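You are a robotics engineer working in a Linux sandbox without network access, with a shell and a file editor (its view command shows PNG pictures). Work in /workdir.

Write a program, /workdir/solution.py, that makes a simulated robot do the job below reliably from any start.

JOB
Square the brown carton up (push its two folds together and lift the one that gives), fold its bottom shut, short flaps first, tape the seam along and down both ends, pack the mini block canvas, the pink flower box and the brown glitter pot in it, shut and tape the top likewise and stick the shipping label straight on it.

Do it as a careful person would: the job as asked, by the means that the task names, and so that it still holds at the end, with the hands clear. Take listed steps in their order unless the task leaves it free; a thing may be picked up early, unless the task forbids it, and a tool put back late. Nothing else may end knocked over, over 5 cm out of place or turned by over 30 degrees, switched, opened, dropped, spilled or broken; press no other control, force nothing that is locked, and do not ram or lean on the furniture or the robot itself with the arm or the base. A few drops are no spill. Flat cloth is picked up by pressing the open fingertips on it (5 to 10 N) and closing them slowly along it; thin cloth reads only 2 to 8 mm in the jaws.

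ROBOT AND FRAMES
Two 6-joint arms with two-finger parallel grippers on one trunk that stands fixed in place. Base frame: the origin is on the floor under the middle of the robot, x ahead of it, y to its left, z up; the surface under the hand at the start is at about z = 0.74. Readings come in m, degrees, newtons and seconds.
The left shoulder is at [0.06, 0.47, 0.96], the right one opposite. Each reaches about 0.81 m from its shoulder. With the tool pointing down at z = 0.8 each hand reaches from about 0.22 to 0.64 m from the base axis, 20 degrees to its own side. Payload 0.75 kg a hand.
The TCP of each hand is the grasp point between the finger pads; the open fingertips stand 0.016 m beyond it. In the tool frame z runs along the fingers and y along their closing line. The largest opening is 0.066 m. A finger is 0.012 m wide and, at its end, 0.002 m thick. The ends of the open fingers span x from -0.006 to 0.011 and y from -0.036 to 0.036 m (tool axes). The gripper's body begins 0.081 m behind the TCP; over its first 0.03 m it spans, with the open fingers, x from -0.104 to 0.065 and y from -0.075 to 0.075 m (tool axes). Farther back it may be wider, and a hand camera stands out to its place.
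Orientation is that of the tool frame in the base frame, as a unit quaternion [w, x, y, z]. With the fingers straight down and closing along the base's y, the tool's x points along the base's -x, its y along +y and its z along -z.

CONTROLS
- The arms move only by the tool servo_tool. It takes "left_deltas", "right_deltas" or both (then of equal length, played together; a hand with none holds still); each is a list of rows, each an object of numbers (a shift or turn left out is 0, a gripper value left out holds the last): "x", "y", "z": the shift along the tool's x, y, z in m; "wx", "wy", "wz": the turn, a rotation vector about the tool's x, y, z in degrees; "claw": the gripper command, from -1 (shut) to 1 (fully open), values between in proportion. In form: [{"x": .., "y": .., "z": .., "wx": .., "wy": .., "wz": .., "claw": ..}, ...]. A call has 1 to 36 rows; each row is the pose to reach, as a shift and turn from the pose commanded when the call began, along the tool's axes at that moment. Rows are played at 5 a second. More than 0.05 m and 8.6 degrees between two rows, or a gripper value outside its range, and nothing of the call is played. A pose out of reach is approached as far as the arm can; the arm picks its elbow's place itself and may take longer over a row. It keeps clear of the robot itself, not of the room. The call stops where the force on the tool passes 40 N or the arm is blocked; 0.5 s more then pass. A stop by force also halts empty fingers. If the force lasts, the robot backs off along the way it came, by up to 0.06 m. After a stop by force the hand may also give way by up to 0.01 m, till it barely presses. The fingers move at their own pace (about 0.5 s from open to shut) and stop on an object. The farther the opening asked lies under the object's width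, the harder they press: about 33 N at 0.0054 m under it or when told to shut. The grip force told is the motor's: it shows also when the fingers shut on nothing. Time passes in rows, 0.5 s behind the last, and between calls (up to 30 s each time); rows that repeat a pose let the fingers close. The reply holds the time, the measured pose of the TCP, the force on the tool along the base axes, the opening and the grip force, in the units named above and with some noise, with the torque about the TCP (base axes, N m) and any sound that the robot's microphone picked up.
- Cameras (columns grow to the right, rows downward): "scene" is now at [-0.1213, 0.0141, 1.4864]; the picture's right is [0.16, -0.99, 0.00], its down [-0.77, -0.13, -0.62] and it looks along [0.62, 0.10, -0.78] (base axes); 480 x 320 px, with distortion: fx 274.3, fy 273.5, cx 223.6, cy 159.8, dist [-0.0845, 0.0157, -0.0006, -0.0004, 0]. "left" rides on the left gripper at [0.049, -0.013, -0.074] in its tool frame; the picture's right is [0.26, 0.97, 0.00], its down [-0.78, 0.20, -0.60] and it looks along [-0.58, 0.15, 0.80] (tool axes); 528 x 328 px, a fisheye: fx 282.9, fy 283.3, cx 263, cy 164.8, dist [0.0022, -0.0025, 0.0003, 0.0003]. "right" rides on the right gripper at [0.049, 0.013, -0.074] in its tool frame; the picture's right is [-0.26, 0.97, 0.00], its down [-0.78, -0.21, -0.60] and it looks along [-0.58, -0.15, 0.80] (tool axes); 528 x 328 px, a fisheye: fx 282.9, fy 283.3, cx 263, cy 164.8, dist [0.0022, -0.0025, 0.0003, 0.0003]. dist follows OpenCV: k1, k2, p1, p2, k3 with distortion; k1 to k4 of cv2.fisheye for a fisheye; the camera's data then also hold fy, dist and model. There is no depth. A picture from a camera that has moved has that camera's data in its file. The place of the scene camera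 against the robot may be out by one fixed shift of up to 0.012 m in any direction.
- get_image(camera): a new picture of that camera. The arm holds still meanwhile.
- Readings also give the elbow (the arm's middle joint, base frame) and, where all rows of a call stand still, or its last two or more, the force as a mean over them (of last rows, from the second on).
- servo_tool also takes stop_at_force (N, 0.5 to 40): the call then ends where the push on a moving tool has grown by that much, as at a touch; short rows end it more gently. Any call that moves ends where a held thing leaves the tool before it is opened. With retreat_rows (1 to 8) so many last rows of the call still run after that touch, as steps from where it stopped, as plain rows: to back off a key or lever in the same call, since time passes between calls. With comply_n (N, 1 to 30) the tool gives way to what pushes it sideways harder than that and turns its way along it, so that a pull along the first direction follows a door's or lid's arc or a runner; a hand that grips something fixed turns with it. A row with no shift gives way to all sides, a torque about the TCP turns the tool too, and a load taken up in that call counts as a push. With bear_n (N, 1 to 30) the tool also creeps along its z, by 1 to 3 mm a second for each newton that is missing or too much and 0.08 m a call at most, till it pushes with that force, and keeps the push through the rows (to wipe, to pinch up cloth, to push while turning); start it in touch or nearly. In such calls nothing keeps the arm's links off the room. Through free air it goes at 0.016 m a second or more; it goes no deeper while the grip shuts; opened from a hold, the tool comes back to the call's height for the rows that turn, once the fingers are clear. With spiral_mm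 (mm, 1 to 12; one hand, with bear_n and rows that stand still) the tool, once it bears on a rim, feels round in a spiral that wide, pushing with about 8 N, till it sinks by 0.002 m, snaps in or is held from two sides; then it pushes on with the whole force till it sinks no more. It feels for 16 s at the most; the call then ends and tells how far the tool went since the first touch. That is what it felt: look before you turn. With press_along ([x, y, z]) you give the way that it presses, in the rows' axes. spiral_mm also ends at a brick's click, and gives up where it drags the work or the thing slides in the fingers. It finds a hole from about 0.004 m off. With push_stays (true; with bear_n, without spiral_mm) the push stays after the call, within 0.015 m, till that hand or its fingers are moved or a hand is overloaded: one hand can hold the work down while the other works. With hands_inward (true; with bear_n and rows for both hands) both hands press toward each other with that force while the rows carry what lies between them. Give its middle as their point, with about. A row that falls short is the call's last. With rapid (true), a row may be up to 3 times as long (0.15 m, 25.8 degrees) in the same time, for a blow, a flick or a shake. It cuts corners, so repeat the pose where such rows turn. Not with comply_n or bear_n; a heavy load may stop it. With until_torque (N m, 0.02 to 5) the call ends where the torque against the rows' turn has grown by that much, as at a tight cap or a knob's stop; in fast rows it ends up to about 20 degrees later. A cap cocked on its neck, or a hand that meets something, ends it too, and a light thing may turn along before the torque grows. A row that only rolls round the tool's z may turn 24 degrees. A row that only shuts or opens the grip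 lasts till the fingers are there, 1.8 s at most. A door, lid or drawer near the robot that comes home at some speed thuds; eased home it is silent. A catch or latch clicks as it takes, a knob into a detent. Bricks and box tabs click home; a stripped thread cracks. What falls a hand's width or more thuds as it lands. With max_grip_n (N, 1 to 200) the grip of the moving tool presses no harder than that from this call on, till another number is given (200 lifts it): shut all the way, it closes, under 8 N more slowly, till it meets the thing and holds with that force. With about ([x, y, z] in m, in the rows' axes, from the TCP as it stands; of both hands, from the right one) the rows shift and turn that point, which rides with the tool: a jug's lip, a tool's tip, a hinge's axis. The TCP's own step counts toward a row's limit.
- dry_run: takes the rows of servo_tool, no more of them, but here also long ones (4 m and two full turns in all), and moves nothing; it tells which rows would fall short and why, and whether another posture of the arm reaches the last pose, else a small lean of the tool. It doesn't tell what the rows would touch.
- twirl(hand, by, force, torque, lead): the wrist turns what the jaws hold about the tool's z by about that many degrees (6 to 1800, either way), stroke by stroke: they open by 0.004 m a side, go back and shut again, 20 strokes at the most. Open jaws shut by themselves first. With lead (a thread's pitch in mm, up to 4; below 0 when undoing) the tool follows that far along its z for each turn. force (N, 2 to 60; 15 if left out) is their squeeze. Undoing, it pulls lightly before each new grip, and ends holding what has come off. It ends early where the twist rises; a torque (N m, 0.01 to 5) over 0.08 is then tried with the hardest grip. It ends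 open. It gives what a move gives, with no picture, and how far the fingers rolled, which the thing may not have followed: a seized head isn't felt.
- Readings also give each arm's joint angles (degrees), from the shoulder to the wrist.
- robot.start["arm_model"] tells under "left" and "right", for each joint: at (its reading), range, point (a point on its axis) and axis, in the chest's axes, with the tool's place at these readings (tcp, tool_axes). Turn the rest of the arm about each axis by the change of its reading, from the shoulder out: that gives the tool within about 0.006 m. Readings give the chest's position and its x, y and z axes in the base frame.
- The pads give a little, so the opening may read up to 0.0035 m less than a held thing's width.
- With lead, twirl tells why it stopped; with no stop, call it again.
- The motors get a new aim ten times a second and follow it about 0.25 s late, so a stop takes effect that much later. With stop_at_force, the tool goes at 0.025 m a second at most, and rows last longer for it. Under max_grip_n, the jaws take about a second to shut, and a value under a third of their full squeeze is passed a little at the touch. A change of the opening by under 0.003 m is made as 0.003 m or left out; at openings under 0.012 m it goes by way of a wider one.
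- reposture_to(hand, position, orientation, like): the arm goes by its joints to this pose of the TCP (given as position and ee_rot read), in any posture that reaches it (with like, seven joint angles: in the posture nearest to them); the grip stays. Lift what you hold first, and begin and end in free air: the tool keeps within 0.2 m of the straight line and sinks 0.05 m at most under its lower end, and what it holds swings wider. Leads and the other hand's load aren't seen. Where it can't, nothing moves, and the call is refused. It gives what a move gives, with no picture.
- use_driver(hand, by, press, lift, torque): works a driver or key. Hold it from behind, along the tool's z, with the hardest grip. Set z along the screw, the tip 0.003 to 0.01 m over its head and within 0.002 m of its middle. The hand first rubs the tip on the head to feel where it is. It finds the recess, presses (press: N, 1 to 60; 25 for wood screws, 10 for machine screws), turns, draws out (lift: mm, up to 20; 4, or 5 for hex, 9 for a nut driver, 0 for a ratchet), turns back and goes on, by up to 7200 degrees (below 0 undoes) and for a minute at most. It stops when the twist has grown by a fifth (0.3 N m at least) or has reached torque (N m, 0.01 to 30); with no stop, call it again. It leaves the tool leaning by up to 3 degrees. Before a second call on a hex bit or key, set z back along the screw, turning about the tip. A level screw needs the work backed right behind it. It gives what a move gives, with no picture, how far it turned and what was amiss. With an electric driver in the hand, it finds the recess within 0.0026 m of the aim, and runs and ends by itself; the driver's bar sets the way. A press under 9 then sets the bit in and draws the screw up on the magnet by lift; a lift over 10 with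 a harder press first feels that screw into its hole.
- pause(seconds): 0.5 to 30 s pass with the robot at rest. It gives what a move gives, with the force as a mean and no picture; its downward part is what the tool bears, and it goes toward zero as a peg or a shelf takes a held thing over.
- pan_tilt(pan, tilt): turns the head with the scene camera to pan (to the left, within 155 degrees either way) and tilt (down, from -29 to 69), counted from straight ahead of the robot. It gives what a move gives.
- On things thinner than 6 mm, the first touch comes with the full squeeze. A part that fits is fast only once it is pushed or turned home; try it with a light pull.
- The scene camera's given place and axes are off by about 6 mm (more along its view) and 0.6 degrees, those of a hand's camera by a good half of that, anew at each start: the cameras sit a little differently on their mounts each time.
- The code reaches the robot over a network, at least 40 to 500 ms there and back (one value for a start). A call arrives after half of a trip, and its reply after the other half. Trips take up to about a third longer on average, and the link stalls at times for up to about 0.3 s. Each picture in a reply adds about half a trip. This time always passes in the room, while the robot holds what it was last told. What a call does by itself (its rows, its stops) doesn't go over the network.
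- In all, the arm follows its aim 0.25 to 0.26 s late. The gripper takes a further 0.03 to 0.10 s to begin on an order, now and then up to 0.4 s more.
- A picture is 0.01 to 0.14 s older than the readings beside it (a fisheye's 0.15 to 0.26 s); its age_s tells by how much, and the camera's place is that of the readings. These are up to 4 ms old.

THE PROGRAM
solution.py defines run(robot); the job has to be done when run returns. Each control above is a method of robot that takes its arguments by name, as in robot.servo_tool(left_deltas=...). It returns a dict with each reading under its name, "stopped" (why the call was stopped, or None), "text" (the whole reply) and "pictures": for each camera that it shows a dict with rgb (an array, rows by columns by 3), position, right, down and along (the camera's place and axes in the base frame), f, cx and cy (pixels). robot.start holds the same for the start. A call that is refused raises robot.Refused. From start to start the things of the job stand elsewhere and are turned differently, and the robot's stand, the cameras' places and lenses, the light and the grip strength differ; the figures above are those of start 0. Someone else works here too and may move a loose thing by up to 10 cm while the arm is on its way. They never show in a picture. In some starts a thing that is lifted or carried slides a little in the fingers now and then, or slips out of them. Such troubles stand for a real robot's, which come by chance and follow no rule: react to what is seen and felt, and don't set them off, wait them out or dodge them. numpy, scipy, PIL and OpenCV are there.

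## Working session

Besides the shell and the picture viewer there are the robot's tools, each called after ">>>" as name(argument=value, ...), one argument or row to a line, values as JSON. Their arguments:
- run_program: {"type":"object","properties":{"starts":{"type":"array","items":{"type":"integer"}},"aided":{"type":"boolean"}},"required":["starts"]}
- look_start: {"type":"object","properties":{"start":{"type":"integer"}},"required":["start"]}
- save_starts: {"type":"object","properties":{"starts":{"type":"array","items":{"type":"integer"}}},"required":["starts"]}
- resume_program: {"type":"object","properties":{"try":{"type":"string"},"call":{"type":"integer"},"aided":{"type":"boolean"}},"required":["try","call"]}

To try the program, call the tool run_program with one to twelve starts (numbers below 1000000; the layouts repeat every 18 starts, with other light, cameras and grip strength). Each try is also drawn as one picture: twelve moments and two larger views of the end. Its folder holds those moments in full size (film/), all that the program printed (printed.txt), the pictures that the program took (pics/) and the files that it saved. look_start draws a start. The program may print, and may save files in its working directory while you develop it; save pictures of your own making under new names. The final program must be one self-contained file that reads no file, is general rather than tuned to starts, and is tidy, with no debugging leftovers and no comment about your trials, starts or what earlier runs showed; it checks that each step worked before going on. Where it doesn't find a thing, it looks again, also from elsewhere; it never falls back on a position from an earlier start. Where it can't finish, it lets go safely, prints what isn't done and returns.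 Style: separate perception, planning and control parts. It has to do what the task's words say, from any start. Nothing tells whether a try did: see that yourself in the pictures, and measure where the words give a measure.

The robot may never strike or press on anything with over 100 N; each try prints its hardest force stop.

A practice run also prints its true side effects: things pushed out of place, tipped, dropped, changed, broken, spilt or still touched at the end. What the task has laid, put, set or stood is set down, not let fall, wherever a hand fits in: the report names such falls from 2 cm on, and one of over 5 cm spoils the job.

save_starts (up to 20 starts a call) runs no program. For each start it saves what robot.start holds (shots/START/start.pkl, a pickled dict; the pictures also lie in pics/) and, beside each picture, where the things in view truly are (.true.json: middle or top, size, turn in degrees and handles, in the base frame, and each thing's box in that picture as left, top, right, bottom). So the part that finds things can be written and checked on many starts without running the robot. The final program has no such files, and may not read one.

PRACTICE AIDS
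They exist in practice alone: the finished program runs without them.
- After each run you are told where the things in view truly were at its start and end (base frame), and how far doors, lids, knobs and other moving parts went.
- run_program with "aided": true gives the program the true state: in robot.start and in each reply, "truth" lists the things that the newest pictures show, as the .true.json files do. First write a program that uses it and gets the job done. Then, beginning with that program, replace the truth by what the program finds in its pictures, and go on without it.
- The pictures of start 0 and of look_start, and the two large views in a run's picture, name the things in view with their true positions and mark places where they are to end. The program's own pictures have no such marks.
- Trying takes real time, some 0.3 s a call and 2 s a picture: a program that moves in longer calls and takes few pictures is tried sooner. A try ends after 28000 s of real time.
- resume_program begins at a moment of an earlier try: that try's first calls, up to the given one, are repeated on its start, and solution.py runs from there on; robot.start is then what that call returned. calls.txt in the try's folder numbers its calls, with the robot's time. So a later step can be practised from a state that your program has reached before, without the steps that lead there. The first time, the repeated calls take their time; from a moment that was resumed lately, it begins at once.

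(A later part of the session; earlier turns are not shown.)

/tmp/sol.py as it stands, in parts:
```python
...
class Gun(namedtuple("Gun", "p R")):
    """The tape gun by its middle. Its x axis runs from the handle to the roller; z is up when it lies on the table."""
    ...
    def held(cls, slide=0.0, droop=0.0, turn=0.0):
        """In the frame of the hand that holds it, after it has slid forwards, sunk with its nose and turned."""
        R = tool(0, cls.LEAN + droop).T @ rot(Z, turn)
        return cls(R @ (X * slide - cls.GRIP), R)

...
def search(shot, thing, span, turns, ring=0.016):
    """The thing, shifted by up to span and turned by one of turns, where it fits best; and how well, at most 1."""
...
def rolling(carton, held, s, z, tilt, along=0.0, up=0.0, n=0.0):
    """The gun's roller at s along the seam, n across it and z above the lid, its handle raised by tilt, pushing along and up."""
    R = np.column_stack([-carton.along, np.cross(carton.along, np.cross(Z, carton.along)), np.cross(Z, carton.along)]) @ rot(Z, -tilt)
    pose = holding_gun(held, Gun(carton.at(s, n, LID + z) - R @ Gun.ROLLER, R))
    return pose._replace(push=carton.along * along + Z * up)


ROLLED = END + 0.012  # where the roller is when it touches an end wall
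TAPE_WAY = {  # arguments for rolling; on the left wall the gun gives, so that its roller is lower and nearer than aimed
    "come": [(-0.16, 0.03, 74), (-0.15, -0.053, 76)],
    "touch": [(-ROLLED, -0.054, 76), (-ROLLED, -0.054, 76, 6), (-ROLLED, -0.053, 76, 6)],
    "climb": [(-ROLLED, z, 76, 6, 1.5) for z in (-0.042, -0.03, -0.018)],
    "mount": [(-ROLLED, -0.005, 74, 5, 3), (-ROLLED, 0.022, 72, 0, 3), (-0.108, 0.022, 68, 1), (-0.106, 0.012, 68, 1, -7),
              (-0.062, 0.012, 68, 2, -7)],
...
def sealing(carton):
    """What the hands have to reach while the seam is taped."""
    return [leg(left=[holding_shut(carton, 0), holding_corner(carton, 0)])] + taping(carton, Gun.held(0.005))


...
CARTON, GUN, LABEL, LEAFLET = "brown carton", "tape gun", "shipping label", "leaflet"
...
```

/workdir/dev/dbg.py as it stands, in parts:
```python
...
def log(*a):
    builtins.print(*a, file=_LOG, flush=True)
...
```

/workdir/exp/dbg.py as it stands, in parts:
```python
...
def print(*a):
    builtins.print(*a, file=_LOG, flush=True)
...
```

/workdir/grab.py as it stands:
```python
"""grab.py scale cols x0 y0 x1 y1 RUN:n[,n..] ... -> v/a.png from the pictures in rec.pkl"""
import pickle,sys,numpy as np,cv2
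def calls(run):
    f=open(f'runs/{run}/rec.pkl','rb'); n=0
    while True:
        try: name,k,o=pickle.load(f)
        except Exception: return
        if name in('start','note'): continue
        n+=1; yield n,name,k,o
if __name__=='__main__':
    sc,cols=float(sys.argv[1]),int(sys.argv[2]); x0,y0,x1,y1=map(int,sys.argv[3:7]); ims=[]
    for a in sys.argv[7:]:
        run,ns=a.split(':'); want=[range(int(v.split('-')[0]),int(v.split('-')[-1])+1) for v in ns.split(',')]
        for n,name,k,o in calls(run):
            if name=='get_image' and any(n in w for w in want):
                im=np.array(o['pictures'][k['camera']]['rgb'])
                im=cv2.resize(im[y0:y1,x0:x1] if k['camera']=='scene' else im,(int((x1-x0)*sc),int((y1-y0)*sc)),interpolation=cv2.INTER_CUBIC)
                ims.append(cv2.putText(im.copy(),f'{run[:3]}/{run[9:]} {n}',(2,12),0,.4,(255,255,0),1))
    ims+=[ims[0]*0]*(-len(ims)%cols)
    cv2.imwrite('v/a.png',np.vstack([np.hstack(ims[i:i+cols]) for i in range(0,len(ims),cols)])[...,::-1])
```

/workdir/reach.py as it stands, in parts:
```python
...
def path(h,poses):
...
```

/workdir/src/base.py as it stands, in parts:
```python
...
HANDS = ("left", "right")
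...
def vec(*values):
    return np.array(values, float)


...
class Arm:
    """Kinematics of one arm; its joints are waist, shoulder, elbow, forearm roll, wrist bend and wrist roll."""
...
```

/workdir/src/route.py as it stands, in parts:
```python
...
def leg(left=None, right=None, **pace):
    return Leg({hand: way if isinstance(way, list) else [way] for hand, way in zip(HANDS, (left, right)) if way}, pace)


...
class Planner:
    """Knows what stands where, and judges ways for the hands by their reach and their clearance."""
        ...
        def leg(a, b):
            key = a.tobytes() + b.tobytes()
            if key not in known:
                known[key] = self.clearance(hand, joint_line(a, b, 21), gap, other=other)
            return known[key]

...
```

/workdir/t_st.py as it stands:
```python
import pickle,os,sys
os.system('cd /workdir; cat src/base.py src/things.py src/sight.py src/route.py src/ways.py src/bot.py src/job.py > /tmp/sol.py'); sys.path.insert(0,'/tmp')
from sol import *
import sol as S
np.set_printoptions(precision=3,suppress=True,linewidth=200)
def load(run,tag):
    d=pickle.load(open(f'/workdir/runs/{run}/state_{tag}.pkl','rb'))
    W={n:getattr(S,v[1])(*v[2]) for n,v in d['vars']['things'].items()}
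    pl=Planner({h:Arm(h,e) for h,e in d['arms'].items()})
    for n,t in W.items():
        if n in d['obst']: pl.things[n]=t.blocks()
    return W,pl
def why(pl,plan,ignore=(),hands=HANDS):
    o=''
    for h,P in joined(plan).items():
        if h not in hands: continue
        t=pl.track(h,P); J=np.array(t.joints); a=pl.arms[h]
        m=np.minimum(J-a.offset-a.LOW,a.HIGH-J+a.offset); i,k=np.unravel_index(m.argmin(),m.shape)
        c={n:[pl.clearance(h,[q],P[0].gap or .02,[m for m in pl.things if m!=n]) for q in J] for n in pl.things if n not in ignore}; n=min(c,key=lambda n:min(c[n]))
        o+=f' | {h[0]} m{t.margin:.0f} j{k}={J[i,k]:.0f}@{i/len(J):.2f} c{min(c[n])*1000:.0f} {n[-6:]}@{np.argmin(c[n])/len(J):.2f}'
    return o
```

```bash
cd /workdir
cat > t_find.py <<'E'
import sys,glob,os
from grab import calls
for r in sorted(glob.glob('runs/0[3-8]*')):
    if not os.path.exists(r+'/rec.pkl'): continue
    gap=None; out=[]; p=None
    for n,name,k,o in calls(r[5:]):
        if isinstance(o,dict) and 'right_finger_gap' in o: gap=o['right_finger_gap']; p=o['right_position']; f=o['right_finger_force']
        if name=='get_image' and k.get('camera')=='right' and gap and .016<gap<.028 and f>10 and p[2]>.85: out.append(n)
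    if out: print(r,out)
E
python3 t_find.py; sed -n 72,153p dev/dbg.py
```

```text
runs/043_start9 [12, 18]
runs/044_start9 [4, 7, 9, 12, 15, 18, 20, 23]
runs/045_start9 [4, 11, 15, 18, 21, 24, 27, 30, 33]
runs/046_start9 [4, 6, 8, 16, 19, 22, 35, 39]
runs/047_start9 [4, 6, 9, 17, 20, 23, 37, 41]
runs/048_start9 [4, 6, 9, 51]
runs/049_start9 [4, 6, 9]
runs/050_start9 [75, 77]
runs/053_start9 [48, 50]
runs/055_start9 [8]
runs/056_start9 [7, 11, 13, 15, 18, 24, 27, 32, 35, 40, 57]
runs/057_start9 [7, 11, 13, 15, 18, 24, 27, 34, 37, 40, 63]
runs/058_start9 [7, 11, 13, 15, 18, 24, 27, 34]
runs/059_start9 [7]
runs/060_start9 [7, 11, 13, 15, 18, 24, 27, 34, 37, 40, 44, 64]
runs/061_start9 [77, 81, 83, 95, 122]
runs/068_start9 [7, 16, 18, 30, 46]
runs/075_start9 [106, 115]
runs/076_start9 [176, 185]
class Dev(Job):
    loud=False; probe=False
    def spot(self,name,shot,*a,**k):
        out=super().spot(name,shot,*a,**k); old,(t,sc),fe=locate.last; self.bot.robot.note('spot',name,type(old).__name__,tuple(old),tuple(t),sc)
        log(f"   see n={self.bot.robot.n} {name[-6:]}{'*' if fe else ''} {t.p[:2]} {t.yaw:.0f} s{sc:.2f}"+against(self.bot.robot.last,name,t)+('' if out else ' MISS'))
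        return out
    def true_held(self):
        P=self.bot.where('right'); g=self.bot.robot.last.get('red tape gun')
        if not g: return None
        c=P.R.T@(g['centre']-P.p); d=P.R.T@(np.array(g['centre'])-g['handles'][0])
        return Gun(c,tool(0,math.degrees(math.atan2(d[2],-d[0]))).T)
    def look_at_gun(self,*a):
        ok=super().look_at_gun(*a); a=self.true_held()
        if a: self.bot.robot.note('held',tuple(a),tuple(self.bot.where('right'))[:2])
        log('   gun slip',np.round(self.slip*(1000,1,1)),round(self.drift*1000),a and f"true lean {math.degrees(math.atan2(a.R[2,0],-a.R[0,0]))-35:.0f} {np.round((a.R.T@a.p+Gun.GRIP)*1000)}"); return ok
    def sure(self,*a):
        v=super().sure(*a); log(f'   sure {v:.2f}',truebox(self.bot.robot.last)[2]); return v
    def recognise(self,*c):
        super().recognise(*c); t=self.carton; log(f"   recognised n={self.bot.robot.n} {getattr(t,'up','flat')} {t.p[:2]} {t.yaw:.0f} a{getattr(t,'angle',0):.0f}"+against(self.bot.robot.last,CARTON,t))
    def recover(self):
        import sys; e=sys.exc_info()[1]; log(f'TROUBLE n={self.bot.robot.n} t={self.bot.now["time"]:.0f}',e); print('trouble:',str(e)[:60]); super().recover(); log(f'   recovered n={self.bot.robot.n}')
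    def roll(self,places,*a):
        h=super().roll(places,*a); P=self.bot.where('right'); c=self.carton; r=P.p+P.R@Gun.held(*self.slip).at(Gun.ROLLER)-c.at(0,0,LID)
        log('   roll',np.round(places[-1],3),'->',np.round(vec(r@c.along,r@np.cross(c.along,Z),r[2])*1000),np.round(self.bot.now['right_ft_force']),h.replace('heard: ',' '))
        if (places[-1][1:4] in ((-.018,76,6),(-.052,26,-6)) or places[0][0]==.136) and self.bot.robot.T: tp(self)
        return h
    def feel_table(self,h,p):
        v=super().feel_table(h,p); log('   lift',h,round(v*1000,1)); return v
    def follow(self,plan,**k):
        for i,l in enumerate(plan):
            super().follow([l],**k)
            if self.loud: st(self.bot,f'leg{i}',list(l.ways))
    def choose(self,options,make,ignore=()):
        options=list(options)
        t0=time.time(); v,a=self.planner.best(options,make,ignore); log('   choose',round(v,2),[x.p[:2].tolist()+[round(x.yaw)] if hasattr(x,'yaw') else x for x in a],f'{time.time()-t0:.0f}s')
        return super().choose([(0,*a)],make,ignore)
    def make_room(self):
        if BLOB and getattr(self,'roomy',0): return
        super().make_room(); self.roomy=1; self.save('open')
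    def peek(self,tag='',cam='scene'):
        self.bot.picture(cam); c,M,s=truebox(self.bot.robot.last); log('   peek',tag,c,s)
    def save(self,tag):
        d={k:v for k,v in vars(self).items() if k not in('bot','planner') and not callable(v)}
        def enc(v): return {k:enc(x) for k,x in v.items()} if isinstance(v,dict) else [enc(x) for x in v] if isinstance(v,list) else ('@',type(v).__name__,tuple(v)) if hasattr(v,'_fields') else v
        pickle.dump(dict(n=self.bot.robot.n+BASE,vars=enc(d),obst=list(self.planner.things),arms={h:np.r_[a.offset,a.shoulder-Arm(h).shoulder,a.mount] for h,a in self.bot.arms.items()}),open(f'state_{tag}.pkl','wb'))
    def restore(self,blob):
        S=pickle.loads(zlib.decompress(base64.b64decode(blob)))
        def dec(v): return {k:dec(x) for k,x in v.items()} if isinstance(v,dict) else [dec(x) for x in v] if isinstance(v,list) else globals()[v[1]](*v[2]) if isinstance(v,tuple) and v and isinstance(v[0],str) and v[0]=='@' else v
        vars(self).update(dec(S['vars'])); self.bot.arms.update({h:Arm(h,e) for h,e in S['arms'].items()})
        for n,t in self.things.items():
            if n in S['obst']: self.note(n,t)
    def do(self,*names):
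        for n in names:
            n,*arg=n.split(':'); tag=n+''.join('_'+a.split()[-1] for a in arg); tag+='2'*(tag in self.save.__func__.__dict__); self.save.__func__.__dict__[tag]=1
            self.save(tag); log(f"== {tag} t={self.bot.now['time']:.0f} n={self.bot.robot.n}")
            try: self.attempt(getattr(self,n),*arg)
            except Trouble as e: log('GAVE UP',e); print('GAVE UP',n); return
            except Exception: log(traceback.format_exc()); print('CRASH',n); return
        self.save('end'); log(f"== end t={self.bot.now['time']:.0f} n={self.bot.robot.n}")
BASE=0; BLOB=None
def start(robot):
    j=Dev(Rec(robot))
    if BLOB: j.restore(BLOB)
    return j
ALL=['look_round','square','turn_up:bottom','fold_short_flaps','fold_long_flaps','tape','turn_up:top']+['pack:'+n for n in ITEMS]+['fold_short_flaps','fold_long_flaps','tape','take_label','stick_label']
def tp(j,tag=''):
    j.bot.picture('scene'); T=j.bot.robot.T; c,M,s=truebox(j.bot.robot.last); g=T['red tape gun']; P=j.bot.where('right')
    G=Gun.held(*j.slip).placed(P.p,P.R); d=np.array(g['centre'])-g['handles'][0]; d0=G.R@vec(.087,.0184,0)
    R=rot(unit(np.cross(d0,d)),math.degrees(math.acos(min(1,unit(d0)@unit(d)))))@G.R
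    r=np.array(g['centre'])+R@Gun.ROLLER-c; a=M[:,0]
    log('   TP',tag,'box',np.round(c*1000),f'yaw{bearing(a):.1f} up{np.round(M[:2,2]*57)} roller',np.round(vec(r@a,r@np.cross(a,Z),r[2]-LID)*1000),f'tilt{math.degrees(math.asin(-R[2,0])):.0f} |d|{np.linalg.norm(d)*1000:.0f}',' '.join(w for w in s.split() if 'tf' in w),j.bot.listen())
def sq(j,tag=''):
    j.bot.picture('scene'); T=j.bot.robot.last; w=T.get('brown carton back wall'); r=T.get('brown carton'); o=''
    for h in HANDS:
        o+=f" | {h[0]} e{np.round((j.bot.where(h).p-j.bot.aim(h).p)*1000)}"
    log('  SQ',tag,'a',w and round(180-w['now']),r and np.round(np.array(r['centre'])*1000),r and r['yaw'],o)
def slow(j,plan,every=2,tag=''):
    for k,l in enumerate(plan):
        n=max(map(len,l.ways.values()))
        for i in range(0,n,every):
            Job.follow(j,[Leg({h:P[i:i+every] for h,P in l.ways.items()},dict(l.pace,hold=0))],despite=SPRINGING); j.bot.picture('scene'); c,M,s=truebox(j.bot.robot.last)
            log(f'  {tag}{k}.{i}',None if c is None else f'{np.round(c*1000)} y{bearing(M[:,0]):.0f} up{np.round(M[:2,2]*57)}',s,*[f"|{h[0]} e{np.round((j.bot.where(h).p-j.bot.aim(h).p)*1000)}" for h in l.ways])
```

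```bash
cd /workdir && python3 - <<'E'
from grab import calls
import numpy as np,cv2
ims=[]
for n,name,k,o in calls('060_start9'):
    if name=='get_image' and k['camera']=='right' and n in (7,11,18,24,27,37):
        ims.append(cv2.putText(np.array(o['pictures']['right']['rgb']).copy(),str(n),(2,14),0,.5,(255,255,0),1))
cv2.imwrite('v/a.png',np.vstack([np.hstack(ims[i:i+2]) for i in range(0,6,2)])[...,::-1])
E
sed -n 1,44p src/sight.py; sed -n 86,296p src/sight.py
```

```text
# ======================================================================================
# Perception
# ======================================================================================

def ramp(values, low, high):
    return np.clip((values - low) / (high - low), 0, 1)


def sample(image, uv, outside=None):
    border = dict(borderMode=cv2.BORDER_REPLICATE) if outside is None else dict(borderValue=outside)
    return cv2.remap(image, uv[..., 0].astype(np.float32), uv[..., 1].astype(np.float32), cv2.INTER_LINEAR, **border)


def level_grid(centre, half, cell):
    """Points of a level square; rows run along x and columns along y."""
    steps = np.arange(-round(half / cell), round(half / cell) + 1) * cell
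    return centre + steps[:, None, None] * X + steps[None, :, None] * Y


def table_colour(views):
    """The colour that a camera gives to the grey table."""
    ground = level_grid(vec(0.48, -0.17, TABLE), 0.36, 0.005)[36:-36]
    logs = np.log(np.vstack([sample(v.rgb, v.project(ground), 0).reshape(-1, 3) for v in views]) + 1.0)
    logs = logs[(logs.min(1) > math.log(60)) & (logs.max(1) < math.log(235))]
    warmth = logs[:, 0] - logs[:, 2]
    counts, edges = np.histogram(warmth, 40, (-0.8, 1.2))
    counts = np.convolve(counts, [1, 2, 1], "same")
    peaks = [k for k in range(1, 39) if counts[k] >= max(counts[k - 1], counts[k + 1], 0.3 * counts.max())]
    return np.exp(np.median(logs[np.abs(warmth - edges[peaks[0]] - 0.025) < 0.1], axis=0))


class Shot:
    """A picture freed of its colour cast, and how far each pixel looks like one thing or another."""

    GREY = 140.0

    def __init__(self, view, table, arms=()):
        """arms: points of the robot that may hide things, and how thick it is there."""
        self.view = view
        self.rgb = cv2.GaussianBlur(view.rgb.astype(np.float32), (0, 0), 0.6) * (self.GREY / table).astype(np.float32)
        logs = np.log(self.rgb + 6)
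        self.light = logs.mean(2) - math.log(self.GREY + 6)
        self.warmth = logs[..., 0] - logs[..., 2]
        self.redness = logs[..., 0] - logs[..., 1]


def hulls(view, solids):
    """For each convex solid the indices, among all their vertices, of its outline as the camera sees it."""
    c = (np.vstack(solids) - view.p) @ view.R
    flat = (c[:, :2] / np.maximum(c[:, 2:], 0.01)).astype(np.float32)
    starts = np.cumsum([0] + [len(solid) for solid in solids])
    return [a + cv2.convexHull(flat[a:b], returnPoints=False)[:, 0] for a, b in zip(starts, starts[1:])], flat


def outline(view, solids):
    """Samples of the joint outline of convex solids, as weights of their vertices; and the same a little farther on."""
    rings, flat = hulls(view, solids)
    first, second = np.concatenate(rings), np.concatenate([np.roll(ring, -1) for ring in rings])
    uv = view.project(np.vstack(solids))
    counts = np.clip(np.round(np.linalg.norm(uv[second] - uv[first], axis=1) / (8 if view.fisheye else 3)), 0, 60).astype(int)
    counts[(counts == 0) & (np.arange(len(counts)) % 2 == 0)] = 1
    edge = np.repeat(np.arange(len(counts)), counts)
    t = np.concatenate([(np.arange(n) + 0.5) / n for n in counts if n])
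    mix = np.eye(len(flat))[first[edge]] * (1 - t[:, None]) + np.eye(len(flat))[second[edge]] * t[:, None]
    step = (np.eye(len(flat))[second[edge]] - np.eye(len(flat))[first[edge]]) * 0.01
    c = (mix @ np.vstack(solids) - view.p) @ view.R
    beyond = c[:, :2] / np.maximum(c[:, 2:], 0.01) + unit(flat[second] - flat[first])[edge][:, ::-1] * (1, -1) * 3 / view.f[0]
    free = c[:, 2] > 0.03
    for ring in rings:
        side, to = flat[np.roll(ring, -1)] - flat[ring], beyond[:, None] - flat[ring]
        free &= (side[:, 0] * to[..., 1] - side[:, 1] * to[..., 0]).min(1) < 0
    return mix[free], (mix + step)[free]


def profiles(view, points, ahead, reach):
    """Pixels of points on an edge, the edge's outward normals, and offsets along these with their pixels."""
    uv = view.project(points)
    normal = unit(view.project(ahead) - uv)[:, ::-1] * (1, -1)
    offsets = np.arange(-reach - 3, reach + 3.01, 0.5)
    return uv, normal, offsets, uv[:, None] + normal[:, None] * offsets[:, None]


def peak_of(scores, offsets):
    """Where each row of scores is highest, between its samples."""
    k = np.clip(scores.argmax(1), 1, scores.shape[1] - 2)
    a, b, c = (scores[np.arange(len(k)), k + d] for d in (-1, 0, 1))
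    return offsets[k] + np.clip((c - a) / (4 * np.maximum(2 * b - a - c, 1e-6)), -0.5, 0.5)


def along_edge(image, grid, normal):
    tangent = normal[:, None, ::-1] * (-1, 1)
    return sum(sample(image, grid + tangent * k) for k in (-1.5, 0, 1.5)) / 3


def watch_outline(shot, likeness, model, place=None):
    """An observer of the outline of the solids model(x), as seen from the view place(x)."""
    place = place or (lambda x: shot.view)

    def observe(x, reach):
        view, solids = place(x), model(x)
        mix, ahead = outline(view, solids)
        if not len(mix):
            return lambda x: np.zeros(0)
        uv, normal, offsets, grid = profiles(view, mix @ np.vstack(solids), ahead @ np.vstack(solids), reach)
        box = np.ones((1, 6), np.float32) / 6
        like = cv2.filter2D(along_edge(likeness, grid, normal), -1, box, anchor=(0, 0))
        clear = cv2.erode(sample(shot.known, grid, 0), np.ones((1, 11), np.uint8))[:, 6:-6] > 0.5
        score = (like[:, :-12] - like[:, 7:-5]) * clear * (1 - 0.4 * (offsets[6:-6] / reach) ** 2)
        rough = offsets[6:-6][score.argmax(1)]
        colours = along_edge(shot.rgb, grid, normal)
        change = np.linalg.norm(colours[:, 2:] - colours[:, :-2], axis=2)
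        found = peak_of(change * ramp(np.abs(offsets[1:-1] - rough[:, None]), 3.0, 1.5), offsets[1:-1])
        ok = score.max(1) > 0.3
        target, normal, mix = (uv + normal * found[:, None])[ok], normal[ok], mix[ok]
        return lambda x: ((place(x).project(mix @ np.vstack(model(x))) - target) * normal).sum(1)
    return observe


def watch_creases(shot, model, place):
    """An observer of the thin dark lines model(x) on card."""
    t = np.linspace(0.05, 0.95, 18)[:, None, None]

    def points(x, more=0.0):
        lines = model(x)
        return (lines[:, 0] + (lines[:, 1] - lines[:, 0]) * (t + more)).reshape(-1, 3)

    def observe(x, reach):
        uv, normal, offsets, grid = profiles(place(x), points(x), points(x, 0.01), reach + 1)
        light, card = along_edge(shot.light, grid, normal), sample(shot.like("card") * shot.known, grid, 0)
        even = (np.minimum(card[:, 16:], card[:, :-16]) > 0.8) & (np.abs(light[:, 16:] - light[:, :-16]) < 0.12)
        score = ((light[:, 16:] + light[:, :-16]) / 2 - light[:, 8:-8]) * even
        ok = (score.max(1) > 0.03) & (reach < 20)
        target = uv + normal * peak_of(score, offsets[8:-8])[:, None]
        return lambda x: ((place(x).project(points(x)) - target) * normal).sum(1)[ok]
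    return observe


def adjust(observers, spread, reaches):
    """The parameters, about zero with this spread, that suit the observers best; and the errors left, in pixels."""
    spread = np.asarray(spread, float)
    x = np.zeros(len(spread))
    for reach in reaches:
        measures = [observe(x, reach) for observe in observers]

        def errors(x):
            return np.concatenate([measure(x) for measure in measures])

        r = errors(x)
        J = np.column_stack([(errors(x + dx) - r) / 1e-3 for dx in np.diag(spread) * 1e-3])
        step, scale = np.zeros(len(x)), max(0.6, reach / 5)
        for _ in range(8):
            w = 1 / (scale ** 2 + (r + J @ step) ** 2) / 8
            step = -np.linalg.solve(J.T @ (J * w[:, None]) + np.eye(len(x)), J.T @ (w * r) + x / spread)
        x = x + step * spread
    return x, np.abs(errors(x))


def search(shot, thing, span, turns, ring=0.016):
    """The thing, shifted by up to span and turned by one of turns, where it fits best; and how well, at most 1."""
    view, best = shot.view, (thing, -1.0)
    centre = np.vstack(thing.solids()).mean(0)
    cell = 0.004 if span > 0.05 or thing.colour == "card" else 0.002

    def cast(solid):
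        return view.p + (solid - view.p) * ((centre[2] - view.p[2]) / np.minimum(solid[:, 2:] - view.p[2], -0.02))

    shadows = [[cast(solid) - centre for solid in thing.nudged((0, 0, turn)).solids()] for turn in turns]
    n = math.ceil((min(0.6, max(np.abs(solid).max() for solids in shadows for solid in solids)) + ring) / cell)
    m = round(span / cell)
    signed = sample((2 * shot.like(thing.colour) - 1) * shot.known, view.project(level_grid(centre, (n + m) * cell, cell)), 0)
    kernel = cv2.getStructuringElement(cv2.MORPH_ELLIPSE, (2 * round(ring / cell) + 1,) * 2)
    for turn, solids in zip(turns, shadows):
        mask = np.zeros((2 * n + 1, 2 * n + 1), np.uint8)
        for solid in solids:
            cv2.fillConvexPoly(mask, cv2.convexHull(np.round((solid[:, 1::-1] / cell + n) * 16).astype(np.int32)), 1, shift=4)
        around = cv2.dilate(mask, kernel) - mask
        template = (0.6 * mask / mask.sum() - 0.4 * around / max(1, around.sum())).astype(np.float32)
        _, score, _, (j, i) = cv2.minMaxLoc(cv2.matchTemplate(signed.astype(np.float32), template, cv2.TM_CCORR))
        if score > best[1]:
            best = thing.nudged(((i - m) * cell, (j - m) * cell, turn)), score
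    return best


def locate(shot, thing, span, turn):
    """The thing as a shot shows it, within span and turn of where it was thought to be; and how well it fits."""
    shot = shot.unmasked() if isinstance(thing, Label) else shot.masked(thing.colour)
    if isinstance(thing, Item) and thing.round:
        turn = 0
    expected = thing
    if span > 0.04:
        thing, _ = search(shot, thing, span, np.linspace(-turn, turn, 2 * math.ceil(turn / 8) + 1))
        span, turn = 0.02, min(turn, 8)
    thing, score = search(shot, thing, span, np.linspace(-turn, turn, 2 * math.ceil(turn / 3) + 1))
    if thing.colour == "card" and favours(shot, thing, expected) < 0.1:
        thing = expected
    observer = watch_outline(shot, shot.like(thing.colour), lambda x: thing.nudged(x).solids())
    spread = (0.01, 0.01, 4, 8) if isinstance(thing, Carton) and thing.up == "back" else (0.01, 0.01, 4)
    x, _ = adjust([observer], spread, (8, 5, 3) if shot.view.fisheye else (4, 3, 2))
    return thing.nudged(x), score


def silhouette(view, solids):
    mask = np.zeros(view.rgb.shape[:2], np.int16)
    for solid in solids:
        cv2.fillConvexPoly(mask, cv2.convexHull(np.round(view.project(solid) * 16).astype(np.int32)), 1, shift=4)
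    return mask


def favours(shot, thing, rival):
    """How far a shot shows a thing rather than its rival, from -1 to 1, judged by where the two differ."""
    weights = (silhouette(shot.view, thing.solids()) - silhouette(shot.view, rival.solids())) * shot.known
    return (weights * (2 * shot.like(thing.colour) - 1)).sum() / (np.abs(weights).sum() + 20)


def short_flap_angle(shot, carton, side):
    """How far an upper short flap is folded in, by where its edge stands out against the far long flap; 0 if nowhere."""
    angles, radii = np.arange(15, 130, 3.0), np.linspace(0.04, 0.072, 9)
    reach = np.array([Z * cos(angle) - carton.along * side * sin(angle) for angle in angles])
    corner = carton.at(side * (END - BOARD / 2), FLANK - 2 * BOARD, SHORT_HINGE)
    light = np.median(sample(shot.light, shot.view.project(corner + reach[:, None] * radii[:, None])), axis=1)
    rise = np.exp(light[6:] - light.max()) - np.exp(light[:-6] - light.max())
    return angles[3:-3][rise.argmax()] if rise.max() > 0.08 else 0.0


def gun_slip(shot, hand, slip):
    """How the gun has slipped in a hand with this pose: arguments for Gun.held, which were slip before."""
    def gun(slip, shift=ZERO):
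        return Gun.held(*slip).placed(hand.p + shift, hand.R)

    for rival in itertools.product(np.arange(0, 0.045, 0.008), (0, 10, 20, 30), [slip[2]]):
        if favours(shot, gun(rival), gun(slip)) > 0.35:
            slip = vec(*rival)
    observer = watch_outline(shot, shot.like("red"), lambda x: gun(slip + x[:3], x[3:]).solids())
    return slip + adjust([observer], (0.01, 1.5, 3, 0.002, 0.002, 0.002), (6, 4, 3, 2))[0][:3]


def roller_drift(shot, hand, slip):
    """How much farther from the robot than reckoned the roller of the upright gun is; its nose sags more than shows."""
    def gun(x):
        return Gun.held(*slip + x[:3]).placed(hand.p + hand.R @ Gun.held().R @ x[3:], hand.R)

    observer = watch_outline(shot, shot.like("red"), lambda x: gun(x).solids())
    seen = gun(adjust([observer] * 4, (0.003, 2.5, 2, 0.002, 0.003, 0.008), (8, 6, 4, 3, 2))[0])
    return (gun(np.zeros(6)).at(Gun.ROLLER) - seen.at(Gun.ROLLER)) @ seen.R[:, 2] + 0.005


def taped(shot, points, across):
    """For each of the points on the carton, whether it is more orange than the card on both sides of it."""
    def warmth(offsets):
        return np.median(sample(shot.warmth, shot.view.project(points[:, None] + np.outer(offsets, across))), axis=1)

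    side = np.linspace(0.042, 0.06, 5)
    return warmth(np.linspace(-0.012, 0.012, 7)) - (warmth(side) + warmth(-side)) / 2
```

View /workdir/v/a.png

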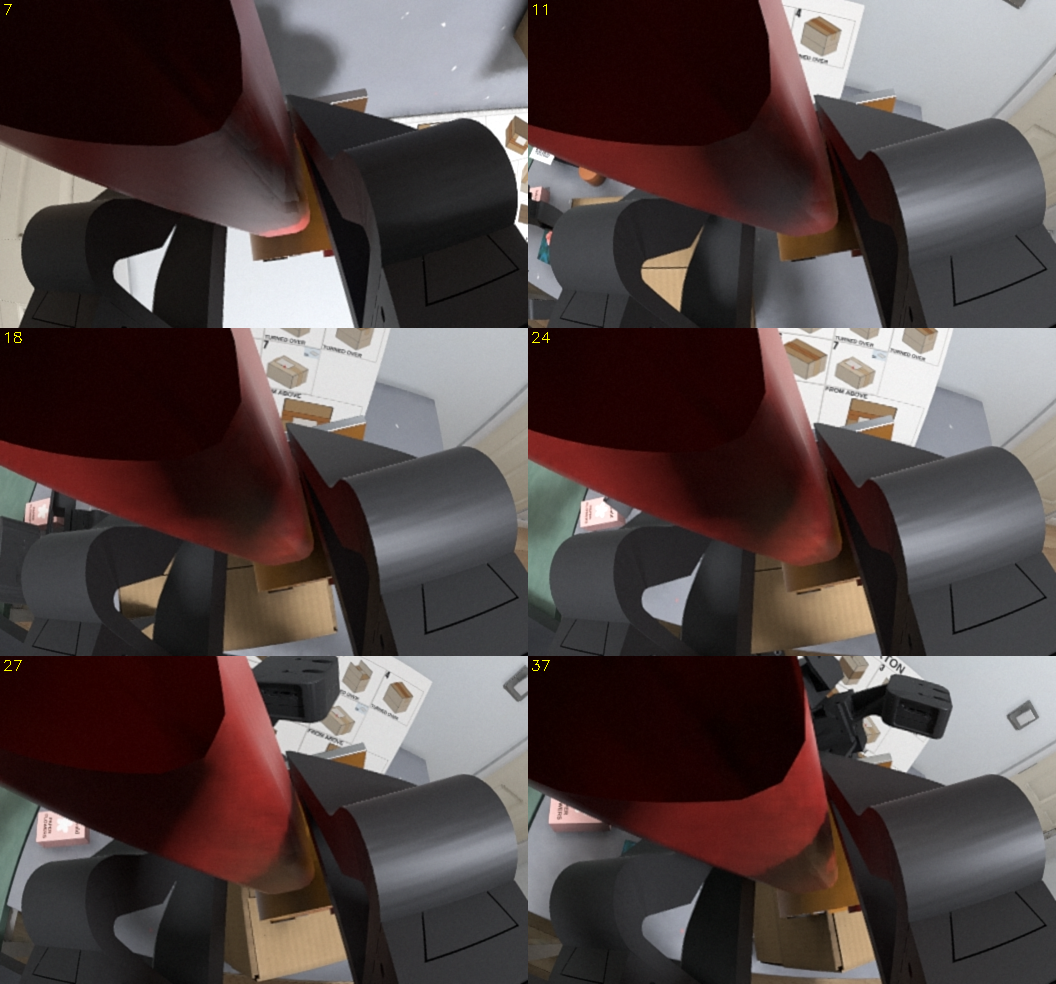

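```bash
cd /workdir && cat > t_lw.py <<'E'
import re,sys,glob
for r in sorted(sum((glob.glob(f'runs/{a}*') for a in sys.argv[1:]),[])):
    buf='';k=0;on=False
    for l in open(r+'/log.txt'):
        if ' roll [' in l:
            a,b=l.split('->'); s=float(a.split('[')[1].split()[0]); v=[int(float(x)) for x in b.split(']')[0].split('[')[1].split()]
            if s<0: on=False; continue
            if abs(s-.138)<1e-4 and v[2]>0: on=True; buf+=' >'
            if on: buf+=f"|{v[0]} {v[2]}"+'r'*l.count('rip')+'S'*l.count('snap')
        elif 'TP' in l and on:
            m=re.search(r'roller \[(.*?)\] tilt(\d+)',l); buf+='('+' '.join(str(int(float(x))) for x in m[1].split())+' t'+m[2]+')'
        elif ' tape [' in l:
            k+=1
            if k%3==2: print(r[5:].replace('_start','/'),buf,''.join('#' if int(x)>13 else '.' for x in l.split('[')[1].split(']')[0].split())); buf=''
E
python3 t_lw.py 106 107 108; python3 t_lw.py 109 | grep -o "^[0-9/]*\|([^)]*)" | tr '\n' ' '
```

```text
106/4  #########...
106/4  #########...
106/4  #########...
106/6  #########...
106/6  ######..####
106/7  #########...
106/7  ############
106/9  #########...
106/9  ############
107/10  #########...
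107/10  ######..####
107/12  #########...
107/12  #########...
107/12  #########...
107/14  #########...
107/14  ############
107/5  #########...
107/5  ############
108/11  ###.........
108/11  #########...
108/11  ###.....####
108/11  ###.....####
108/11  ###.....####
108/12  #########...
108/12  ############
108/15  #########...
108/16  #########...
108/16  ############
108/4  ##########..
108/4  ############
109/1 (130 3 -22 t30) (130 2 -57 t30) 109/1 (130 -3 -16 t28) (131 -6 -54 t30) 109/11 (132 -7 -31 t35) (136 -27 -78 t41) (136 -21 -39 t39) (136 -27 -79 t41) 109/11 (132 -6 -23 t33) (132 -7 -62 t36) 109/12 (132 9 -33 t34) (132 8 -70 t36) (132 11 -37 t36) (132 10 -72 t37) 109/15 (129 -7 -29 t30) (131 -10 -65 t32) (130 -9 -32 t32) (132 -17 -71 t34) 109/15 (130 -5 -22 t28) (130 -7 -54 t28) 109/17 (132 5 -43 t36) (133 -4 -90 t41) (135 -1 -52 t39) (133 -4 -88 t42) 109/17 (131 -11 -37 t34) (133 -25 -84 t40) (136 -18 -47 t39) (135 -22 -85 t42) 109/8 (130 -12 -30 t30) (131 -26 -79 t37) (136 -21 -42 t36) (132 -25 -80 t38) 109/8 (132 -4 -31 t30) (132 -17 -80 t38) (136 -13 -44 t37) (134 -17 -82 t38) 109/8 (132 -8 -30 t31) (133 -24 -77 t37) (135 -18 -43 t36) (134 -24 -79 t38) 109/8 (130 -5 -31 t31) (132 -18 -86 t38) 
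```

```bash
cd /workdir && cat > t_gap.py <<'E'
import sys
from grab import calls
run,a,b=sys.argv[1],int(sys.argv[2]),int(sys.argv[3])
o_=''
for n,name,k,o in calls(run):
    if a<=n<=b and name=='servo_tool' and 'right_deltas' in k:
        o_+=f"|{n} g{o['right_finger_gap']*1000:.1f} f{o['right_finger_force']:.0f}"+''.join(w[0] for w in('rip','snap') if w in ''.join(l for l in o['text'].splitlines() if l.startswith('heard')))
print(run,o_)
E
python3 t_gap.py 109_start17 288 332; grep -n "== tape " runs/109_start1/log.txt runs/109_start11/log.txt; python3 t_gap.py 109_start8 292 335;  python3 t_gap.py 109_start1 215 262
```

```text
109_start17 
runs/109_start1/log.txt:71:== tape t=409 n=221
runs/109_start11/log.txt:62:== tape t=425 n=198
109_start8 
109_start1 
```

```bash
cd /workdir && sed -n 1,45p dev/dbg.py; cat calls.py
```

```text
import pickle, builtins, time, traceback, base64, zlib
np.set_printoptions(precision=3, suppress=True, linewidth=220)
_LOG = open("log.txt", "w")
def log(*a):
    builtins.print(*a, file=_LOG, flush=True)
class Rec:
    """wraps the robot, records all replies"""
    def __init__(self, robot):
        self.r = robot; self.start = robot.start; self.Refused = robot.Refused
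        self.f = open("rec.pkl", "wb"); self.n = 0; self.T = {t['name']: t for t in robot.start.get('truth') or []}; self.last={}
        pickle.dump(("start", {}, robot.start), self.f)
    def __getattr__(self, name):
        fn = getattr(self.r, name)
        def call(**k):
            out = fn(**k); self.n += 1
            if name=='get_image': self.last={t['name']: t for t in out.get('truth') or []}
            self.T.update({t['name']: t for t in out.get('truth') or []})
            o = dict(out)
            if name != 'get_image': o.pop('pictures', None)
            pickle.dump((name, {a: v for a, v in k.items() if 'deltas' not in a}, o), self.f); self.f.flush()
            if out.get('stopped') or 'out of reach' in out['text']: log('   !! call', self.n, 'STOP', (out.get('stopped') or 'short')[:110])
            return out
        return call
    def note(self, *a):
        pickle.dump(("note", {}, a), self.f); self.f.flush()
def st(b, tag="", hands=HANDS):
    s = f"   [{tag}] t={b.now['time']:.0f} n={b.robot.n}"
    for h in hands:
        p, R = b.where(h)[:2]; a = b.aim(h)
        s += f" | {h[0]} {p} e{np.round((p-a[0])*1000)} r{angle_between(R,a[1]):.1f} F{np.round(b.now[h+'_ft_force'])} g{b.gap(h)}"
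    log(s, b.heard)
LOCAL={'':(0,-.08175,0),' back wall':(0,.08175,0),' left wall':(.11175,0,0),' right wall':(-.11175,0,0)}
PIV={}
for e,u in (('bottom',-1),('top',1)):
    PIV.update({f' front {e} flap':(0,-.08175,u*.0555),f' back {e} flap':(0,.08175,u*.0555),f' left {e} flap':(.11175,0,u*.052),f' right {e} flap':(-.11175,0,u*.052)})
def truebox(T):
    A,B=[],[]; s=''
    for n,t in sorted(T.items()):
        k=n.replace('brown carton','')
        if k in LOCAL: A.append(LOCAL[k]); B.append(t['centre'])
        if k in PIV and 'pivot' in t: A.append(PIV[k]); B.append(t['pivot'])
        if 'now' in t and abs(t['now'])>6: s+=f" {''.join(w[0] if w!='bottom' else 'B' for w in k.split())}={t['now']:.0f}"
    if len(A)<3: return None,None,s
    A,B=np.array(A),np.array(B)
    M=Rotation.align_vectors(B-B.mean(0),A-A.mean(0))[0].as_matrix()
import pickle,sys,numpy as np
f=open(f'runs/{sys.argv[1]}/rec.pkl','rb'); n=0; a,b=int(sys.argv[2]),int(sys.argv[3]); hs=sys.argv[4:] or ['left','right']
while True:
    try: name,k,o=pickle.load(f)
    except EOFError: break
    if name in('start','note'): continue
    n+=1
    if a<=n<=b and name!='get_image': print(n,o['time'],*[f"{h[0]} {np.round(np.array(o[h+'_position'])*1000).astype(int).tolist()} F{np.round(o[h+'_ft_force']).astype(int).tolist()} q{np.round(np.delete(o[h+'_joint angles'],2)).astype(int).tolist()} g{o[h+'_finger_gap']*1000:.0f}".replace(', ',' ') for h in hs],(o['stopped'] or '')[:22],*[l for l in o['text'].splitlines() if l.startswith('heard')])
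```

```bash
cd /workdir && sed -i "s/ and 'right_deltas' in k//" t_gap.py; python3 t_gap.py 109_start17 288 332;  python3 t_gap.py 109_start8 298 335;  python3 t_gap.py 109_start1 240 275
```

```text
109_start17 |288 g52.8 f0|289 g52.8 f0|290 g21.8 f22|291 g21.8 f22|294 g21.8 f22|295 g21.6 f22|296 g21.6 f22|299 g21.6 f22|300 g21.6 f22|301 g22.3 f22|302 g23.3 f22|303 g23.5 f22|304 g23.8 f22r|305 g23.8 f22r|307 g21.8 f22r|308 g21.8 f23|309 g21.8 f23|310 g22.1 f22r|311 g22.1 f23r|313 g22.1 f22|314 g21.6 f22r|315 g22.8 f21|317 g23.8 f22|318 g24.2 f22|319 g24.2 f22|320 g24.2 f22|322 g24.5 f22|323 g24.5 f22|325 g24.5 f23rs|326 g24.5 f22|327 g24.5 f22|328 g24.5 f22|330 g24.5 f22|331 g24.5 f22|332 g24.5 f22
109_start8 |298 g21.8 f24|299 g21.8 f24|302 g21.8 f24|303 g21.8 f24|304 g23.1 f24r|305 g23.1 f24|306 g23.5 f24r|307 g23.8 f24|308 g24.1 f24r|310 g21.8 f23r|311 g21.8 f24|312 g21.8 f24|313 g22.4 f24r|314 g22.4 f24|316 g22.4 f24|317 g21.8 f24s|318 g22.1 f24|320 g22.8 f24r|321 g23.5 f24|322 g24.1 f24|323 g24.1 f24|325 g24.5 f24|326 g24.5 f24|328 g24.5 f24|329 g24.5 f24|330 g24.5 f24|331 g24.5 f24|333 g24.5 f24s|334 g22.8 f24|335 g22.8 f25
109_start1 |242 g65.9 f0|244 g65.9 f0|245 g65.9 f0|246 g65.9 f0|248 g65.9 f0|250 g52.6 f0|251 g53.0 f0|252 g53.0 f1|253 g21.8 f33|254 g21.8 f34|257 g21.8 f32|258 g21.8 f33|259 g21.8 f33|262 g21.8 f33|263 g21.8 f34|264 g22.2 f33r|265 g22.2 f33|266 g22.2 f33r|267 g22.2 f33|268 g22.2 f33r|270 g21.8 f34r|271 g21.8 f33|272 g21.8 f33|273 g21.8 f33r|274 g21.8 f33r
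```

```bash
cd /workdir && cat src/route.py | sed -n 52,162p; grep -n "LOW\|HIGH" src/base.py | head -5
cat > t_lt.py <<'E'
from t_st import *
for run,tag in (('109_start17','tape'),('109_start8','tape2')):
    W,pl=load(run,tag); pl=Planner({h:Arm(h) for h in HANDS})
    for x,y,yaw in ((.382,-.197,113),(.382,-.21,116),(.382,-.23,113),(.37,-.21,110)):
        c=W[CARTON]._replace(p=vec(x,y,W[CARTON].p[2]),yaw=yaw)
        print(tag,x,y,yaw,why(pl,sealing(c)))
        for t in (26,18,10):
            print('    ',t,why(pl,[leg(right=[rolling(c,Gun.held(.005),*p) for p in TAPE_WAY['come']+TAPE_WAY['cross']+[(.136,-.017,t),(ROLLED,-.055,t)]])]))
E
python3 t_lt.py 2>&1 | tail -40
```

```text
    line[:, 5] = np.clip(line[:, 5] - lag, -172, 172)
    line[[0, -1]] = start, end
    return line


class Planner:
    """Knows what stands where, and judges ways for the hands by their reach and their clearance."""

    def __init__(self, arms):
        self.arms = arms
        self.load = {hand: np.zeros((0, 3)) for hand in HANDS}
        self.things = {"table": [Block.spanning((0, -2, 0), (2, 2, TABLE))],
                       "platform": [Block.spanning((-1, -2, 0), (0.2, 2, 0.83))]}

    def blocks(self, ignore=()):
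        return [block for name, blocks in self.things.items() if name not in ignore for block in blocks]

    def room(self, points, ignore=()):
        return min(block.distance(points).min() for block in self.blocks(ignore))

    def body(self, hand, q, gap):
        """Points of the hand, its load and the arm, and how thick they are there."""
        p, R, joints, _ = self.arms[hand].chain(q)
        finger = FINGER + Y * gap / 2
        points = p + np.vstack([PALM, finger, finger * (1, -1, 1), self.load[hand]]) @ R.T
        links = np.vstack([np.linspace(joints[3], joints[2], 8), np.linspace(joints[2], joints[1], 8)[1:5]])
        return np.vstack([points, links]), np.r_[np.zeros(len(points)), np.full(len(links), 0.035)]

    def clearance(self, hand, line, gaps, ignore=(), other=None):
        """How near the arm comes to things, and to the other arm if its body is given, along a line of postures."""
        bodies = [self.body(hand, q, gap) for q, gap in zip(line, np.broadcast_to(gaps, len(line)))]
        points, thick = np.vstack([b[0] for b in bodies]), np.concatenate([b[1] for b in bodies])
        least = min((block.distance(points) - thick).min() for block in self.blocks(ignore))
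        if other is not None:
            least = min(least, (cdist(points, other[0]) - thick[:, None] - other[1]).min() - 0.012)
        return least

    def track(self, hand, poses, now=None, ignore=None):
        """The better posture for passing through the poses; things are minded, but for the ignored, if any are named."""
        arm, tracks = self.arms[hand], []
        gap, places, gaps = OPEN, [], []
        for a, b in zip(poses[:1] + poses, poses):
            gap, n = gap if b.gap is None else b.gap, pieces(a, b, 0.02, 5)
            places += [between(a, b, (k + 1) / n) for k in range(n)]
            gaps += [gap] * n
        first = arm.ik(*places[0])
        for q in (first, arm.flipped(first)):
            line, margin = [], 1e3
            for place in places:
                last, q = q, arm.ik(*place, q)
                margin = min(margin, arm.margin(q), 45 - np.abs(q - last).max())
                line.append(q)
            tracks.append(Track(line, margin, 1.0))
        best = max(tracks, key=lambda t: min(t.margin, 12) - 0.03 * abs(t.joints[0][3])
                   - (0 if now is None else 0.01 * np.abs(t.joints[0] - now).max()))
        if ignore is None or best.margin < 0:
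            return best
        return best._replace(clearance=self.clearance(hand, best.joints, gaps, ignore))

    def worth(self, plan, ignore=(), floor=-np.inf):
        """1 for a plan with room to spare; below 0 for one that is out of reach or runs into something."""
        value = 1.0
        for hand, poses in joined(plan).items():
            track = self.track(hand, poses, ignore=ignore)
            value = min(value, (track.margin - 2) / 10, (track.margin - 2) / 3, track.clearance / 0.012)
            if value <= floor:
                break
        return value

    def best(self, options, make, ignore=()):
        """Of the options (cost, arguments for make), the one whose plan is worth most: its worth and its arguments."""
        chosen, top = None, -np.inf
        for cost, *arguments in sorted(options, key=lambda option: option[0]):
            if 1 - cost <= top + 0.05:
                break
            value = self.worth(make(*arguments), ignore, top + cost)
            if value - cost > top:
                chosen, top = (value, arguments), value - cost
        return chosen

    def route(self, hand, start, end, gap, other):
        """Postures to pass on the way between two others, so as to keep off things and off the other arm."""
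        arm = self.arms[hand]

        def beside(q):
            p, R = arm.fk(q)
            near = [arm.ik(p + by, R, q) for by in (Z * 0.07, Z * 0.04 - R[:, 2] * 0.08, Z * 0.15, Z * 0.12 - R[:, 2] * 0.12)]
            return [[]] + [[v] for v in near if arm.margin(v) > 3 and np.abs(v - q).max() < 70]

        def leg(a, b):
            key = a.tobytes() + b.tobytes()
            if key not in known:
                known[key] = self.clearance(hand, joint_line(a, b, 21), gap, other=other)
            return known[key]

        known, chosen, top = {}, None, -np.inf
        home = arm.ik(*HOME[hand][:2])
        high = arm.ik(HOME[hand].p + Z * 0.12, HOME[hand].R)
        wanted = min(0.025, self.clearance(hand, [start, end], gap, other=other) - 0.002)
        for middle, first, last in itertools.product(([], [home], [high]), beside(start), beside(end)):
            stops = [start] + first + middle + last + [end]
            least = np.inf
            for a, b in zip(stops, stops[1:]):
                least = min(least, leg(a, b))
                if least <= top:
                    break
            if least > top:
                chosen, top = stops[1:], least
            if top >= wanted:
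                break
        return chosen
136:    LOW = vec(-175, -104, 2, -175, -105, -175)
137:    HIGH = vec(175, 70, 178, 175, 126, 175)
194:        return min((read - self.LOW).min(), (self.HIGH - read).min(), q[2] - 20)
Traceback (most recent call last):
  File "/workdir/t_lt.py", line 5, in <module>
    c=W[CARTON]._replace(p=vec(x,y,W[CARTON].p[2]),yaw=yaw)
TypeError: Got unexpected field names: ['yaw']
```

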